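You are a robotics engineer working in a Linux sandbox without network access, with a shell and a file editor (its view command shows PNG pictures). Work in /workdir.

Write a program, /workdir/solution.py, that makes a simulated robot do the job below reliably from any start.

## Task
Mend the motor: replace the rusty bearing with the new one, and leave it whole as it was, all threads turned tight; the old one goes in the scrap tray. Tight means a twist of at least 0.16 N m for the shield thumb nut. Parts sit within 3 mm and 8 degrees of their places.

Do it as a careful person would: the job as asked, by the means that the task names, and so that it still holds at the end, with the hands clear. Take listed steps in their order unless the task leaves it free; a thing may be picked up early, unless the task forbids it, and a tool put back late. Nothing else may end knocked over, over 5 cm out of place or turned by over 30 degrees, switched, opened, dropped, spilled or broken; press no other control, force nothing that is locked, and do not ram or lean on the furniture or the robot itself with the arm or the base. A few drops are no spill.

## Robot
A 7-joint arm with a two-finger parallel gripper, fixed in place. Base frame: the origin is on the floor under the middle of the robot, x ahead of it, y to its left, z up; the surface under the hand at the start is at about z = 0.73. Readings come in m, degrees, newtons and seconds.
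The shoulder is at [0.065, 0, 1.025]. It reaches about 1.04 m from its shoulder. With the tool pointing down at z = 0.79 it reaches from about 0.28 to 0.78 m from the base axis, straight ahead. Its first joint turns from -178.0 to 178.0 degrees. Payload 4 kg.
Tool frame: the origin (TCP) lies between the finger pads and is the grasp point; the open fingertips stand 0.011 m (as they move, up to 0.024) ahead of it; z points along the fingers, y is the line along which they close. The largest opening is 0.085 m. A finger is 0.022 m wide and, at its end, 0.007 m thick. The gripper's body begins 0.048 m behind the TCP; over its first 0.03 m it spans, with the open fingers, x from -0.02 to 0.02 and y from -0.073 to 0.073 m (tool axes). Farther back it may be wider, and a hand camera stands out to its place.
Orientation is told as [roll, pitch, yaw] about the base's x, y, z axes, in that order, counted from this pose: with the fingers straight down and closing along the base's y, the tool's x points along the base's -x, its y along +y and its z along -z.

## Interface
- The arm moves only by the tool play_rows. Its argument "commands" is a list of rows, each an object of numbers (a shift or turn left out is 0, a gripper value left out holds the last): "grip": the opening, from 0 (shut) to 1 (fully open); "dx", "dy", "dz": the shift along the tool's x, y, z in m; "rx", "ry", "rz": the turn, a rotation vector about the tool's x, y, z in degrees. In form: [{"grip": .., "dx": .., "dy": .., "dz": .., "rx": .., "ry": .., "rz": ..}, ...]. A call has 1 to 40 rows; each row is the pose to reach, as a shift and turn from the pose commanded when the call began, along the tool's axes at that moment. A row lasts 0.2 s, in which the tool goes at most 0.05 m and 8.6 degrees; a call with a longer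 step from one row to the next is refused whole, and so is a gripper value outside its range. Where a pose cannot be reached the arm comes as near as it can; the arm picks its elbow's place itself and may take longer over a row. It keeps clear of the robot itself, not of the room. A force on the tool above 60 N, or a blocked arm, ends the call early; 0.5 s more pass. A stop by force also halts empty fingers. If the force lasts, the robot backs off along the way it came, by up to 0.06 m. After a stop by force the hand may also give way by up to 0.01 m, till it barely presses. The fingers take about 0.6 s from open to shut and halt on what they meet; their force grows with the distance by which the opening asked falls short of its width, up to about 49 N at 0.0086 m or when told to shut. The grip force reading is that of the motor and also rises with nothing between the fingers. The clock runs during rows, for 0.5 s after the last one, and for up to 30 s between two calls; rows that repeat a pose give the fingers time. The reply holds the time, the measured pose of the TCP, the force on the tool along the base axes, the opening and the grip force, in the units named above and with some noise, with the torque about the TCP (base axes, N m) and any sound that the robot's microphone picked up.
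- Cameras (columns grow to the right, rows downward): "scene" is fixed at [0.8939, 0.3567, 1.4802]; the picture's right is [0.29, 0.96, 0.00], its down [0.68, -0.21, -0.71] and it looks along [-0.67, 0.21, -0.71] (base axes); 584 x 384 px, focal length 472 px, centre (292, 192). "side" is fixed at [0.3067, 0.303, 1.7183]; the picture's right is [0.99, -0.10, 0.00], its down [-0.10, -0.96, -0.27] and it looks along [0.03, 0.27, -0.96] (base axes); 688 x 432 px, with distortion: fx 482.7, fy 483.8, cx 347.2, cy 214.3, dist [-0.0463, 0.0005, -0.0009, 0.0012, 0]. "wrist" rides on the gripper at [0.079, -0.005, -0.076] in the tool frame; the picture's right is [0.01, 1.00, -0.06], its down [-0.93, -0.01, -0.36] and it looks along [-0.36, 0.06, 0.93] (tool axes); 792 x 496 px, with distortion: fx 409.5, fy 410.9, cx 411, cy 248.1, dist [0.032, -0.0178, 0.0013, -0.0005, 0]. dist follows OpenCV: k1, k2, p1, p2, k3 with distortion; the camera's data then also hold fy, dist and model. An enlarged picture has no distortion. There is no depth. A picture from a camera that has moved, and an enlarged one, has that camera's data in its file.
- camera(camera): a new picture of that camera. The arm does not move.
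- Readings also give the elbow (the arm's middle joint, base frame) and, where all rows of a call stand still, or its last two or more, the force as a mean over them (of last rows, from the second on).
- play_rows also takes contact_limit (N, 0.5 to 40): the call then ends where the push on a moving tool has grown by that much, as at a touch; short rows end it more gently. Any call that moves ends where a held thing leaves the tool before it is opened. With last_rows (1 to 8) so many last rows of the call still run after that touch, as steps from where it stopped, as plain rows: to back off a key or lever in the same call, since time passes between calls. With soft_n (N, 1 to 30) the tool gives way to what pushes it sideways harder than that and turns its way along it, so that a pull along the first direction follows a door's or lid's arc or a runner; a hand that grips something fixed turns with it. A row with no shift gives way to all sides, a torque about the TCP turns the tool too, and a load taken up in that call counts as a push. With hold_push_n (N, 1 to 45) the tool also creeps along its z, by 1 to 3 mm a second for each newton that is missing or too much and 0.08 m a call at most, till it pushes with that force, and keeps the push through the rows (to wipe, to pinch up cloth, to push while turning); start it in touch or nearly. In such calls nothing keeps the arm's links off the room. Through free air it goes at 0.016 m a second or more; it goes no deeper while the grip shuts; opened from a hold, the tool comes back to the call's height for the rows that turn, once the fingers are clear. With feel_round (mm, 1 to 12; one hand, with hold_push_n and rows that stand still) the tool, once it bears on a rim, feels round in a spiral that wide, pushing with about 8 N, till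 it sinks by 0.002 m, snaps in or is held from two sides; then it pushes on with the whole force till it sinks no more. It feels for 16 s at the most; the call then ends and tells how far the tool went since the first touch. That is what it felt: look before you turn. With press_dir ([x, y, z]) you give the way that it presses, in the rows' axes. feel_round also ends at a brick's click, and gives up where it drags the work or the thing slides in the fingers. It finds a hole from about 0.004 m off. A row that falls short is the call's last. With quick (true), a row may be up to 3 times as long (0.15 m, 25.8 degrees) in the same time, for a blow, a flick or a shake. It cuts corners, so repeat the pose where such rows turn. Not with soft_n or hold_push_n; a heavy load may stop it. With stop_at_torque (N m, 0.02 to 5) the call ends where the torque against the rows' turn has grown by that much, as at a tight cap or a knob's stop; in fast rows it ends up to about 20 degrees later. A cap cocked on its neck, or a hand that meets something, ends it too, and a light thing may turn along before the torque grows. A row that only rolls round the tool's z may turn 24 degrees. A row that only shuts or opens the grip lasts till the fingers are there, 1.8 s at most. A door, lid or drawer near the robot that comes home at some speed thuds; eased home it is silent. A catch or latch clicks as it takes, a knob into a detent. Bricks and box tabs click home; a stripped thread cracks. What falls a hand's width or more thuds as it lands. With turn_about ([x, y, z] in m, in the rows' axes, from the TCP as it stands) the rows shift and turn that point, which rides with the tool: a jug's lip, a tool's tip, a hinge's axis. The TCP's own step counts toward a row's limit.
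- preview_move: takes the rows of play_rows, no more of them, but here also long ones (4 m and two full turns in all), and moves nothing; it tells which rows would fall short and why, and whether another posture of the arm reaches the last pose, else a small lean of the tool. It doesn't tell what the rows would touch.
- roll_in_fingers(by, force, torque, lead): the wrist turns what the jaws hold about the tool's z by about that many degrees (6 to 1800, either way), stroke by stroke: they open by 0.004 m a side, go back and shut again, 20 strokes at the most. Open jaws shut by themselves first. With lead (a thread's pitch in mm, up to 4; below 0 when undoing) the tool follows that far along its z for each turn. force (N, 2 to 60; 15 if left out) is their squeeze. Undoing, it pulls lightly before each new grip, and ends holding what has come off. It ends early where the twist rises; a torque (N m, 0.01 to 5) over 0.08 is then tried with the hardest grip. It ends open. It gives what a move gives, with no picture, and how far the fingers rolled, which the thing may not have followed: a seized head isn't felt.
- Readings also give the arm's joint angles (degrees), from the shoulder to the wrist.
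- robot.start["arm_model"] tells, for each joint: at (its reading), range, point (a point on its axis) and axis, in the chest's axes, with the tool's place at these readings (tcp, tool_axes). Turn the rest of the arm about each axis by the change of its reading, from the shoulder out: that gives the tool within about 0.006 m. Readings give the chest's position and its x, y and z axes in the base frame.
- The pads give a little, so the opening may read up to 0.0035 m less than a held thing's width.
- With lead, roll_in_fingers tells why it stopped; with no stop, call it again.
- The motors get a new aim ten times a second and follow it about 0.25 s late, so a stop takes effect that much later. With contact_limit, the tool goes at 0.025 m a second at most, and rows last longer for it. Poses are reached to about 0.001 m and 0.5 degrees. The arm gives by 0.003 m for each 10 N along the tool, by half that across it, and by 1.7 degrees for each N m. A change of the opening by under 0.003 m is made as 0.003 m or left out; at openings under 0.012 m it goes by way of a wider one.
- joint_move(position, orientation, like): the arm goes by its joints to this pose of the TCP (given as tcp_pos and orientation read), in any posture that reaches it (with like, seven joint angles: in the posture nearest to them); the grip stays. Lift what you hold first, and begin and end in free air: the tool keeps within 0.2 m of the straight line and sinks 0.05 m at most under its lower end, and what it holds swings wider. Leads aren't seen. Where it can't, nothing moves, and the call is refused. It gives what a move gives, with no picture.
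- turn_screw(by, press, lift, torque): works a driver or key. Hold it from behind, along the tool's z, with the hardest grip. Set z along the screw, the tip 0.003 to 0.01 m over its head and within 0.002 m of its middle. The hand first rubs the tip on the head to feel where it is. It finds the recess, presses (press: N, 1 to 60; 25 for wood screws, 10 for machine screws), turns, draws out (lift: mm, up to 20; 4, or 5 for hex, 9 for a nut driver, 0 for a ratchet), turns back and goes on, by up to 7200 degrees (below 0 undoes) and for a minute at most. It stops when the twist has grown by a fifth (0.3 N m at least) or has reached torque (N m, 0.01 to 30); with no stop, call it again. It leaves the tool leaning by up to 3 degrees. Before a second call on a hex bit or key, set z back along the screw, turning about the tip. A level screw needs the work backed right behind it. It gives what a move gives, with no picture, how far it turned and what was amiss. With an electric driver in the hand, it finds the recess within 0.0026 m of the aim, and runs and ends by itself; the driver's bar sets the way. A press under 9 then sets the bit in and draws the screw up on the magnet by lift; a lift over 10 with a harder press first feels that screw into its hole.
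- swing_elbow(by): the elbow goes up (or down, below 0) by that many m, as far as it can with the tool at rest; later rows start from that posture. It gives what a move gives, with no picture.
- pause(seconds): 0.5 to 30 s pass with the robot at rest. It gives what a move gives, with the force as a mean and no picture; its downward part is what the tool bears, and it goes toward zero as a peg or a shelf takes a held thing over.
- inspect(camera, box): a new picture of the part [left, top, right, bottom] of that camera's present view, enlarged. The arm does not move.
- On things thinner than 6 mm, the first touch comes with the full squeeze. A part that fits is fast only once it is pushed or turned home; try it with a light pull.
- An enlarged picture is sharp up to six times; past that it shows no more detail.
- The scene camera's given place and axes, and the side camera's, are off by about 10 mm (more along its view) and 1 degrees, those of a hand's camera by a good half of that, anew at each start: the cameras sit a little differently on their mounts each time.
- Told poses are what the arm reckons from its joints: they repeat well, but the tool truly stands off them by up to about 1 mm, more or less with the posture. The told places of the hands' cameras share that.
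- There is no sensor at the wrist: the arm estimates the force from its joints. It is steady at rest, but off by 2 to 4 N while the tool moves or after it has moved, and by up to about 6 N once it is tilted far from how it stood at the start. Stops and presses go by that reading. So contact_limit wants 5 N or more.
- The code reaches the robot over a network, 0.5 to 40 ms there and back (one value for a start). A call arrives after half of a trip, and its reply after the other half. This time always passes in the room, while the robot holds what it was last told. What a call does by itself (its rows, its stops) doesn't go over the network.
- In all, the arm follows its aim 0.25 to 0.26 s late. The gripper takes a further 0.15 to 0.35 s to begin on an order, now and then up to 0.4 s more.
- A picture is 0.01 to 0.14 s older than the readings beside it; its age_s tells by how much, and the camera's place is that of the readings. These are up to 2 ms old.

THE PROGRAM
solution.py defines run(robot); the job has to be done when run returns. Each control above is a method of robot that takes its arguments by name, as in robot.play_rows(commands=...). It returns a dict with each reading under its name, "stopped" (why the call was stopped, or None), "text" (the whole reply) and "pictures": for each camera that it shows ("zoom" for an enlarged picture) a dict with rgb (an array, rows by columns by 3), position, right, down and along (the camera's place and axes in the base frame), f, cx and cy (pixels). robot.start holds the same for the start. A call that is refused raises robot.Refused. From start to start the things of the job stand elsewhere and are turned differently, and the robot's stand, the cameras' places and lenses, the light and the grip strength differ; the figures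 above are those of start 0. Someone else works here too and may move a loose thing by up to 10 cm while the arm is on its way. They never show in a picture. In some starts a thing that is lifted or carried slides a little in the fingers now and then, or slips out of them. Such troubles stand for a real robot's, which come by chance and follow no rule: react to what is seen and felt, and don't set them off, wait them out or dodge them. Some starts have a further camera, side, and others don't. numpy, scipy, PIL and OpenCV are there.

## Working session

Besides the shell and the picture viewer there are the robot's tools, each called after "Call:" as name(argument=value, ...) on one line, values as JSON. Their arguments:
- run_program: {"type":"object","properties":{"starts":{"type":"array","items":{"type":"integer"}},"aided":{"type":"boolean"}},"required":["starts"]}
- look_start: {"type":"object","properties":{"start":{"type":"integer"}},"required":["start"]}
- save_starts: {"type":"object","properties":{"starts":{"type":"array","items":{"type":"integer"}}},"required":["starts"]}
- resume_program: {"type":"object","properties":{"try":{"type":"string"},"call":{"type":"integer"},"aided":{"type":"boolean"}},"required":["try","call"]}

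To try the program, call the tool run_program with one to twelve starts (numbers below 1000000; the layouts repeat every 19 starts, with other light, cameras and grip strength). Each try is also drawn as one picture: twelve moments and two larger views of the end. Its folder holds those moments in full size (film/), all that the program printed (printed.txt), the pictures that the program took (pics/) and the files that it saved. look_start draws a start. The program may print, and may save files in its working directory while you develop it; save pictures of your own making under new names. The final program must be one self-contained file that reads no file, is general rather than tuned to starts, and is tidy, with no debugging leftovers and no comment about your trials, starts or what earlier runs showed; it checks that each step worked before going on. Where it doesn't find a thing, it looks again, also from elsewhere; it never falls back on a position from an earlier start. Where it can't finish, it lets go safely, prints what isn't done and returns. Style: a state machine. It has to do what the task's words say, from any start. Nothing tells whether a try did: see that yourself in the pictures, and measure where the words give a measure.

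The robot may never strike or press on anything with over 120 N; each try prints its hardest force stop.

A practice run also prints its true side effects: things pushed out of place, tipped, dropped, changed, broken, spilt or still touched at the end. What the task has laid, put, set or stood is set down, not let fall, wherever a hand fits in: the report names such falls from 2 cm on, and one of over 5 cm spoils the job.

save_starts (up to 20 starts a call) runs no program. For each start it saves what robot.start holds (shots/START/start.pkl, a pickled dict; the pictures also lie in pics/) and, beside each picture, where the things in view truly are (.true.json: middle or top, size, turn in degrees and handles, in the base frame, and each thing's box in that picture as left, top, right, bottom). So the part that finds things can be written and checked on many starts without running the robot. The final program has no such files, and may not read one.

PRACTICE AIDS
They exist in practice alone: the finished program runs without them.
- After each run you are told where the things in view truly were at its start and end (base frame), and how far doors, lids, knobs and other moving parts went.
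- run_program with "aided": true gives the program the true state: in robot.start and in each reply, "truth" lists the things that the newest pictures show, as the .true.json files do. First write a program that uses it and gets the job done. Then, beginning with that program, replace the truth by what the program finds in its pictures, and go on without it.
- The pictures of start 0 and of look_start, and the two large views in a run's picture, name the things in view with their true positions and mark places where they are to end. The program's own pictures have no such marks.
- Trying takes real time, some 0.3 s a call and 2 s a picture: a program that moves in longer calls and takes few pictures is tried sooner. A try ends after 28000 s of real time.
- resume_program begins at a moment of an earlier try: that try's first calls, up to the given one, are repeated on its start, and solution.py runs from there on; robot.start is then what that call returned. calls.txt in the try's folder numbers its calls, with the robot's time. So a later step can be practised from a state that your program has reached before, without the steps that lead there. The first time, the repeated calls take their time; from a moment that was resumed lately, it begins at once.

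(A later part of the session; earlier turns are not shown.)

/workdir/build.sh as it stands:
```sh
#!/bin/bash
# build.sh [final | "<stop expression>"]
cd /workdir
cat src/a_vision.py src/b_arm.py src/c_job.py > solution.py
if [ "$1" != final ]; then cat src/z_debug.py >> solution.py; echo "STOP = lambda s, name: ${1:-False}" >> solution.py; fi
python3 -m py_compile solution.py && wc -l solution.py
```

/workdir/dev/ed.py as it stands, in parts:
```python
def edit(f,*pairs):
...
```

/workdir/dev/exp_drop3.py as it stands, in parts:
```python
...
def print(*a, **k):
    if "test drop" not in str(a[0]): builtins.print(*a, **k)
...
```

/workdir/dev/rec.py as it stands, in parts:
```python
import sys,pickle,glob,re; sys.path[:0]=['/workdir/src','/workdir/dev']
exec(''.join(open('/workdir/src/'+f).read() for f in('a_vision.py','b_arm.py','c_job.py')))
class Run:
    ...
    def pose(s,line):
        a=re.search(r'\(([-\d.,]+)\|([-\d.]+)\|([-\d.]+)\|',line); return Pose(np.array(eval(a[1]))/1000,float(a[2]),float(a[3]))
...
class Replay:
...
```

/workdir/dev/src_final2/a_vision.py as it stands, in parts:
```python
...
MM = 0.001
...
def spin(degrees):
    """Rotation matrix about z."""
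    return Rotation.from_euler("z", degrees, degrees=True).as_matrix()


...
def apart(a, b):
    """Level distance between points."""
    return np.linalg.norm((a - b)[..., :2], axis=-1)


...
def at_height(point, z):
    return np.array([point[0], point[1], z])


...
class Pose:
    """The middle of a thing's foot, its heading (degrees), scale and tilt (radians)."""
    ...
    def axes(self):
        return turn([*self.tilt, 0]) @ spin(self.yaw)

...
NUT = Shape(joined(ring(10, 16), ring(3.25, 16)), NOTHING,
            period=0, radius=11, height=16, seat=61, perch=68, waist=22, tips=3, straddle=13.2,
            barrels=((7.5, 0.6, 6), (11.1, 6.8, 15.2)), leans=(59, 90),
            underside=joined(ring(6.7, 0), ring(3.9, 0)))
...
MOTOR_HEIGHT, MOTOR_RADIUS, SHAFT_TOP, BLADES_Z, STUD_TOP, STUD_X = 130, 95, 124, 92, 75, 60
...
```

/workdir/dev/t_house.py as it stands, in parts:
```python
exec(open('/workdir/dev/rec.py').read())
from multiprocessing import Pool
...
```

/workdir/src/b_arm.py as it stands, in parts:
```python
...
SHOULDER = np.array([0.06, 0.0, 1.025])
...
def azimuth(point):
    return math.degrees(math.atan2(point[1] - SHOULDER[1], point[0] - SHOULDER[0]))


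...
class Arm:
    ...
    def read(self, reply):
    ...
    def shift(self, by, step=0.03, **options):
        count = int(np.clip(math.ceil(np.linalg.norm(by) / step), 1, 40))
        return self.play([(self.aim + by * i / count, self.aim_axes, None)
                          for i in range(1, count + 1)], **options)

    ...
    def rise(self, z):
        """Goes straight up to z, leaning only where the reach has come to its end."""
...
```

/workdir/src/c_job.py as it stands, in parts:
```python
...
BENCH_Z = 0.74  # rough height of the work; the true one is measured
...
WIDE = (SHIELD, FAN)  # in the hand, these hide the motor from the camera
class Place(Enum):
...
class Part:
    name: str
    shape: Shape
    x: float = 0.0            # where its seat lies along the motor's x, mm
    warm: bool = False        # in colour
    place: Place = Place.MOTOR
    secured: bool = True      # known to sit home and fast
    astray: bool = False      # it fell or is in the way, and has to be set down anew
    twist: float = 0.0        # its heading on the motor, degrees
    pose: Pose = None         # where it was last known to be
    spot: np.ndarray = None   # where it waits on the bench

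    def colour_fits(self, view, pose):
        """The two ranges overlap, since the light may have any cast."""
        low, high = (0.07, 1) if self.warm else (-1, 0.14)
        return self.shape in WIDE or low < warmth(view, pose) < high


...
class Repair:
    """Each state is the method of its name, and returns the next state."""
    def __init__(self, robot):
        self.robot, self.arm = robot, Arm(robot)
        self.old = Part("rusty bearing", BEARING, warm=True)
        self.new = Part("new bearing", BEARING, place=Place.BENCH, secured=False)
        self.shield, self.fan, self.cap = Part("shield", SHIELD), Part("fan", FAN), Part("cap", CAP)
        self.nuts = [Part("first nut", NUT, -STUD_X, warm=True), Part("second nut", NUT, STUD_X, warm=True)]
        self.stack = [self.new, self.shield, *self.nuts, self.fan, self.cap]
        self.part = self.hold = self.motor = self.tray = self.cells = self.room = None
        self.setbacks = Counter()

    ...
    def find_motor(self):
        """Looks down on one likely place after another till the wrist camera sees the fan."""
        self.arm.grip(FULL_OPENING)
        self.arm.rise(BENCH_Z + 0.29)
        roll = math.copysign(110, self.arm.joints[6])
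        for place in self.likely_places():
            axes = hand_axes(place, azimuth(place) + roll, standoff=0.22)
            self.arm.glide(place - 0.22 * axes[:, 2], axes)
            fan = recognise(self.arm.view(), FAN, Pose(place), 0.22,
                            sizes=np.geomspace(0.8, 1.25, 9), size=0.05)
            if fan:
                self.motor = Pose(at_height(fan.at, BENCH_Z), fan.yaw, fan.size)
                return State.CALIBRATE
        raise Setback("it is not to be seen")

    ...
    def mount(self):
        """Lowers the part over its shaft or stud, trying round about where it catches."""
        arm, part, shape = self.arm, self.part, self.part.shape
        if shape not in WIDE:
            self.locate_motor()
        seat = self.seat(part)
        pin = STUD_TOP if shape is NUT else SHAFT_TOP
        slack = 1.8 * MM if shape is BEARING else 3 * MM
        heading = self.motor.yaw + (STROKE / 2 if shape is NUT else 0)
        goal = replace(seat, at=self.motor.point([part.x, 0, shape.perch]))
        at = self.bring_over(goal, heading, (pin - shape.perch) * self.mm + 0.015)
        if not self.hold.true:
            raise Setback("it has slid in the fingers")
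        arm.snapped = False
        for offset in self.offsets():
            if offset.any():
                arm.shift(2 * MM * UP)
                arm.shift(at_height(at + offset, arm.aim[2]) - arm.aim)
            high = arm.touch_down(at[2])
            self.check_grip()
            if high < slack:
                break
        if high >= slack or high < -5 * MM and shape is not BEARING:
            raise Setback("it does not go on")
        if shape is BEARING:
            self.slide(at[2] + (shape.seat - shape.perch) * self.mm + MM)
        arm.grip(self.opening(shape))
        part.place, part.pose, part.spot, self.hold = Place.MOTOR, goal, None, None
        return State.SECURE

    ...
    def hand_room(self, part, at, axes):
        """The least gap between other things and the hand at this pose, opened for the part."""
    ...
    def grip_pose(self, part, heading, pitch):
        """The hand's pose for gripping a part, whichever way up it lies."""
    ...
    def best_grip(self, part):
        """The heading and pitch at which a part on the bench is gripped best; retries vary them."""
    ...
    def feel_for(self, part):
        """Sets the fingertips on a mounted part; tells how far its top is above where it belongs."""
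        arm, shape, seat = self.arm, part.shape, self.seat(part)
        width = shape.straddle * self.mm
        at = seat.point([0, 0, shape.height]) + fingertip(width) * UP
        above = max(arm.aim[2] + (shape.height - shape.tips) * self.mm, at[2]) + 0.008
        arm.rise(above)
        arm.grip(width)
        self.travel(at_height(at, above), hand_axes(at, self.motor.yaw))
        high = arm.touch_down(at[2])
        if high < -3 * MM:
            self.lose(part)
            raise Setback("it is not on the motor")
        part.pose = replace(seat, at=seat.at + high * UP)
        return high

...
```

```bash
cd /workdir && python3 - <<'E'
import sys; sys.path.insert(0,'dev')
from ed import edit
edit('c_job.py',
("""    warm: bool = False        # in colour
""","""    pin: float = SHAFT_TOP    # height of the shaft or stud that it goes on, mm
    warm: bool = False        # in colour
"""),
("""        self.nuts = [Part("first nut", NUT, -STUD_X, warm=True), Part("second nut", NUT, STUD_X, warm=True)]
""","""        self.nuts = [Part("first nut", NUT, -STUD_X, STUD_TOP, warm=True),
                     Part("second nut", NUT, STUD_X, STUD_TOP, warm=True)]
"""),
("""        pin = STUD_TOP if shape is NUT else SHAFT_TOP
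""",""),
("(pin - shape.perch)","(part.pin - shape.perch)"),
("""        above = max(arm.aim[2] + (shape.height - shape.tips) * self.mm, at[2]) + 0.008
""","""        highest = at[2] + (part.pin - shape.seat) * self.mm
        above = np.clip(arm.aim[2] + (shape.height - shape.tips) * self.mm, at[2], highest) + 0.008
"""),
("""        self.arm.rise(BENCH_Z + 0.29)
""","""        self.arm.rise(BENCH_Z + 0.29)
        self.arm.shift(spin(azimuth(self.arm.at)) @ [max(0.45 - apart(self.arm.at, SHOULDER), 0), 0, 0])
"""))
E
cat > dev/t_moves.py <<'E'
exec(open('/workdir/dev/rec.py').read())
rng=np.random.default_rng(1); bad=Counter(); N=Counter(); ex=[]
for d in sorted(glob.glob('/workdir/runs/047_*')+glob.glob('/workdir/runs/049_*')):
    r=Run(d.split('/')[-1]); J=Repair(Replay(r)); J.motor=m=r.motor
    L=[x for x in r.log if ' survey tray' in x]; J.tray=r.pose(L[0]); new=r.pose(L[0].split(' new ')[1])
    spots=[m.at+m.axes()@np.r_[np.array(eval(s))/1000,0] for s in eval(L[-1].split(' spots ')[1])]
    J.old.place=Place.TRAY; J.old.pose=Pose(at_height(J.tray.at,m.at[2]),0,m.size)
    for k,part in enumerate(J.stack):
        for j,(p,at) in enumerate(zip(J.stack,[at_height(new.at,m.at[2])]+spots)):
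            p.place=Place.MOTOR if j<k else Place.BENCH; p.pose=Pose(at,m.yaw,m.size)
        home=part.pose; rad=part.shape.radius*J.mm*(.65 if part.shape in WIDE else 1)
        for _ in range(14):
            at=home.at+spin(rng.uniform(0,360))@[rng.uniform(.03,.1),0,0]; l=(at-m.at)@m.axes()/J.mm
            if np.hypot(max(abs(l[0])-80,0),max(abs(l[1])-62,0))*J.mm<rad: continue
            if any(apart(at,p.pose.at)<rad+p.shape.radius*J.mm*.9 for p in J.stack[k+1:]): continue
            t=(at-J.tray.at)@J.tray.axes()*1e3
            if np.hypot(max(abs(t[0])-50,0),max(abs(t[1])-40,0))*MM<rad: continue
            part.pose=replace(home,at=at,yaw=home.yaw+rng.uniform(-30,30)); g=J.best_grip(part); room=J.hand_room(part,*J.grip_pose(part,*g)); N[part.name]+=1
            if room<0:
                close=any(apart(p.pose.at,at)<(p.shape.radius+part.shape.radius+22)*J.mm for p in J.stack[k+1:])
                ex.append((part.name,l[:2].round().tolist(),t[:2].round().tolist(),round(room*1e3),close))
print(N); [print(e) for e in ex]
E
python3 dev/t_moves.py
```

```text
Counter({'fan': 196, 'second nut': 188, 'first nut': 174, 'cap': 169, 'shield': 168, 'new bearing': 143})
('second nut', [96.0, -35.0], [-176.0, 60.0], 0, False)
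('second nut', [95.0, -29.0], [-176.0, 65.0], 0, False)
('cap', [98.0, -37.0], [-174.0, 58.0], -1, False)
('cap', [73.0, -74.0], [35.0, 210.0], -1, False)
('cap', [95.0, 22.0], [134.0, 174.0], -1, False)
('first nut', [74.0, 78.0], [193.0, -170.0], 0, False)
('second nut', [46.0, -85.0], [220.0, -14.0], 0, False)
('cap', [103.0, 16.0], [165.0, -111.0], 0, False)
('cap', [234.0, -46.0], [-33.0, 51.0], -2, False)
('first nut', [57.0, -82.0], [-227.0, 68.0], 0, False)
('second nut', [93.0, 42.0], [-165.0, 183.0], 0, False)
('second nut', [92.0, -43.0], [-184.0, 99.0], 0, False)
('second nut', [95.0, -36.0], [-180.0, 106.0], 0, True)
('cap', [59.0, -79.0], [-225.0, 71.0], -1, False)
('cap', [93.0, -25.0], [-190.0, 85.0], -1, False)
('first nut', [92.0, 14.0], [-181.0, 108.0], 0, False)
('first nut', [97.0, 8.0], [181.0, -103.0], 0, False)
('cap', [94.0, -16.0], [184.0, -78.0], -1, False)
('cap', [92.0, 25.0], [185.0, -120.0], -1, False)
('cap', [92.0, -18.0], [-179.0, 79.0], -1, False)
('cap', [94.0, -16.0], [-178.0, 82.0], -1, False)
('cap', [95.0, 6.0], [-174.0, 99.0], -1, False)
('new bearing', [109.0, -68.0], [74.0, 166.0], -3, True)
('first nut', [71.0, -76.0], [76.0, 205.0], 0, True)
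('second nut', [-51.0, -92.0], [95.0, 330.0], 0, False)
('second nut', [-52.0, -88.0], [98.0, 330.0], 0, False)
('second nut', [-64.0, -93.0], [97.0, 343.0], 0, True)
('cap', [97.0, -1.0], [142.0, 159.0], -1, False)
```

```bash
cd /workdir; ./build.sh 'name=="find_motor"'
```

```text
1704 solution.py
```

Call:
run_program(starts=[327])

```text
start 327: the program ran to its end; ended at 9 s after 12 calls; force stops 0; side effects: none; picture: runs/050_start327/film.png
truly, at the start (base frame, m): new bearing middle [0.455, 0.327, 0.751], turned -3.0 degrees; motor end shield middle [0.303, 0.433, 0.814], turned -3.0 degrees; motor fan middle [0.303, 0.44, 0.841], turned -3.0 degrees; shield thumb nut middle [0.241, 0.436, 0.817], turned -3.0 degrees; shaft cap middle [0.303, 0.433, 0.871], turned -3.0 degrees; motor scrap top [0.585, 0.326, 0.75], turned -167.0 degrees; blue shirt middle [-0.17, 0.638, 0.782], its own corners (two of the hem, then the upper outer ends) [[-0.076, 0.642, 0.742], [-0.181, 0.62, 0.74], [-0.083, 0.763, 0.751], [-0.104, 0.575, 0.74]], the middle of its top edge [-0.279, 0.676, 0.744], 12% lying open
truly, at the end (base frame, m): new bearing middle [0.455, 0.327, 0.751], turned -3.0 degrees; motor end shield middle [0.303, 0.433, 0.814], turned -3.0 degrees; motor fan middle [0.303, 0.44, 0.841], turned -3.0 degrees; shield thumb nut middle [0.241, 0.436, 0.817], turned -3.0 degrees; shaft cap middle [0.303, 0.433, 0.871], turned -3.0 degrees; motor scrap top [0.585, 0.326, 0.75], turned -167.0 degrees; blue shirt middle [-0.17, 0.638, 0.782], its own corners (two of the hem, then the upper outer ends) [[-0.076, 0.642, 0.742], [-0.181, 0.62, 0.74], [-0.083, 0.763, 0.751], [-0.104, 0.575, 0.74]], the middle of its top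 edge [-0.279, 0.676, 0.744], 12% lying open
FIND_MOTOR, motor: the move left the arm's reach
FIND_MOTOR, motor: the move left the arm's reach
FIND_MOTOR, motor: the move left the arm's reach
FIND_MOTOR, motor: the move left the arm's reach
FIND_MOTOR, motor: the move left the arm's reach
FIND_MOTOR, motor: the move left the arm's reach
Not done: the new bearing is not in place; the rusty bearing is not in the tray
sim 9.2 real 6 calls 12 pics 0
```

```bash
cd /workdir && python3 - <<'E'
import pickle,numpy as np,cv2,glob
R=pickle.load(open('/workdir/runs/050_start327/rec.pkl','rb'))
for n,k,r in R[:7]:
    print(n[:5],k.get('commands'),r['tcp_pos'],r['orientation'],r['joint angles'], r['text'][r['text'].find('out of reach'):].split('chest')[0] if 'out of reach' in r['text'] else '')
for f in sorted(glob.glob('/workdir/runs/047*/rec.pkl')+glob.glob('/workdir/runs/031*/rec.pkl')):
    r=pickle.load(open(f,'rb'))[0][2]; print(f[-11:-8],r['tcp_pos'],r['orientation'][2],np.round(r['joint angles']).astype(int).tolist())
ims=[cv2.resize(cv2.imread(f),(480,300)) for f in sorted(glob.glob('/workdir/runs/050_start327/pics/000*.png'))]
cv2.imwrite('/tmp/m.png',np.hstack(ims))
E
```

```text
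start None [-0.0078, 0.3762, 1.108] [0.0, 0.0, 0.1] [99.0, 9.4, -1.2, 84.7, 0.2, 85.8, 79.9] 
play_ [{'dx': 0.0, 'dy': 0.0, 'dz': 0.0, 'rx': 0.0, 'ry': 0.0, 'rz': 0.0, 'grip': 1.0}] [-0.0076, 0.3762, 1.108] [0.0, 0.0, 0.1] [99.0, 9.4, -1.2, 84.7, 0.1, 85.8, 80.0] 
play_ [{'dx': 0.003957, 'dy': 0.022242, 'dz': 0.0, 'rx': 0.0, 'ry': 0.0, 'rz': 0.0}, {'dx': 0.007913, 'dy': 0.044485, 'dz': 0.0, 'rx': 0.0, 'ry': 0.0, 'rz': 0.0}, {'dx': 0.01187, 'dy': 0.066727, 'dz': 0.0, 'rx': 0.0, 'ry': 0.0, 'rz': 0.0}] [-0.0077, 0.3789, 1.108] [0.0, 0.0, 0.1] [98.9, 9.8, -1.2, 84.2, 0.2, 85.9, 80.0] out of reach, approached as far as the arm can: row 1 (row 1: the arm would meet the robot's body; short by 0.02 m and 0.0 degrees)
joints allow a turn about the tool's z of: [10.0, 0.0]

play_ [{'dx': 0.0, 'dy': 0.0, 'dz': 0.0, 'rx': 0.0, 'ry': 0.0, 'rz': 0.0, 'grip': 1.0}] [-0.0078, 0.3789, 1.108] [0.0, 0.0, 0.1] [98.9, 9.8, -1.2, 84.3, 0.2, 85.9, 80.0] 
play_ [{'dx': 0.003784, 'dy': 0.021361, 'dz': 0.0, 'rx': 0.0, 'ry': 0.0, 'rz': 0.0}, {'dx': 0.007568, 'dy': 0.042723, 'dz': 0.0, 'rx': 0.0, 'ry': 0.0, 'rz': 0.0}, {'dx': 0.011352, 'dy': 0.064084, 'dz': 0.0, 'rx': 0.0, 'ry': 0.0, 'rz': 0.0}] [-0.0078, 0.3789, 1.1081] [0.0, 0.0, 0.1] [99.0, 9.8, -1.2, 84.3, 0.2, 85.9, 80.0] out of reach, approached as far as the arm can: row 1 (row 1: the arm would meet the robot's body; short by 0.022 m and 0.0 degrees)
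joints allow a turn about the tool's z of: [10.0, 0.0]

play_ [{'dx': 0.0, 'dy': 0.0, 'dz': 0.0, 'rx': 0.0, 'ry': 0.0, 'rz': 0.0, 'grip': 1.0}] [-0.0078, 0.3789, 1.108] [0.0, 0.0, 0.1] [98.9, 9.8, -1.2, 84.3, 0.2, 85.9, 80.0] 
play_ [{'dx': 0.003784, 'dy': 0.021361, 'dz': 0.0, 'rx': 0.0, 'ry': 0.0, 'rz': 0.0}, {'dx': 0.007568, 'dy': 0.042723, 'dz': 0.0, 'rx': 0.0, 'ry': 0.0, 'rz': 0.0}, {'dx': 0.011352, 'dy': 0.064084, 'dz': 0.0, 'rx': 0.0, 'ry': 0.0, 'rz': 0.0}] [-0.0078, 0.3789, 1.108] [0.0, 0.0, 0.1] [98.9, 9.8, -1.2, 84.3, 0.2, 85.9, 80.0] out of reach, approached as far as the arm can: row 1 (row 1: the arm would meet the robot's body; short by 0.022 m and 0.0 degrees)
joints allow a turn about the tool's z of: [10.0, 0.0]

212 [0.4187, 0.1896, 1.1246] 0.0 [12, 14, -21, 77, 5, 90, 147]
213 [0.1709, 0.4099, 1.0756] 0.1 [75, 16, 0, 82, 0, 82, 105]
214 [0.2918, 0.3554, 1.0779] 0.1 [56, 16, -1, 82, 0, 82, 123]
215 [0.4394, 0.1364, 1.0979] 0.0 [-24, 24, -68, 82, 22, 89, 138]
216 [0.322, 0.3281, 1.0751] 0.0 [51, 15, 0, 84, 0, 82, 129]
217 [-0.092, 0.448, 1.0412] -0.1 [92, 25, -26, 77, 11, 80, 62]
218 [0.3822, 0.2559, 1.0973] -0.1 [26, 14, -16, 81, 4, 85, 138]
219 [0.1673, -0.3371, 1.109] 0.0 [-71, 6, 1, 89, 0, 86, -107]
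220 [0.0729, 0.4539, 1.004] 0.0 [86, 22, -3, 87, 1, 71, 91]
221 [0.4812, 0.2523, 1.0593] 0.0 [17, 27, -24, 71, 10, 84, 141]
222 [0.4381, 0.0346, 1.094] -0.1 [-48, 31, -87, 86, 31, 92, 142]
223 [-0.1415, 0.3488, 1.0641] 0.0 [73, 29, -74, 87, 28, 85, 32]
312 [0.1378, 0.4384, 1.0706] 0.1 [83, 18, 4, 80, -1, 82, 102]
313 [-0.0728, 0.425, 1.0579] 0.0 [89, 21, -27, 80, 10, 81, 64]
314 [0.0325, -0.3749, 1.0775] -0.1 [-93, 9, 2, 91, 0, 80, -85]
315 [0.447, 0.1082, 1.113] 0.0 [-28, 24, -68, 79, 22, 91, 143]
316 [0.3534, 0.2944, 1.0061] 0.0 [43, 17, -2, 94, 1, 69, 134]
317 [0.4605, -0.0084, 1.0959] 0.0 [-49, 31, -82, 82, 31, 93, 150]
318 [0.4684, 0.275, 1.0109] 0.0 [25, 28, -14, 78, 6, 75, 141]
319 [0.4544, 0.0679, 1.0854] 0.1 [-34, 23, -64, 84, 20, 86, 150]
320 [0.2136, 0.4082, 1.0338] -0.1 [67, 18, -2, 86, 1, 75, 110]
321 [0.2011, 0.318, 1.1536] -0.1 [66, 5, 0, 82, 0, 93, 114]
322 [0.0803, -0.4198, 1.0963] -0.1 [-82, 15, 7, 80, -2, 85, -91]
323 [0.2009, 0.4137, 1.063] -0.1 [71, 18, 0, 82, 0, 80, 109]
```

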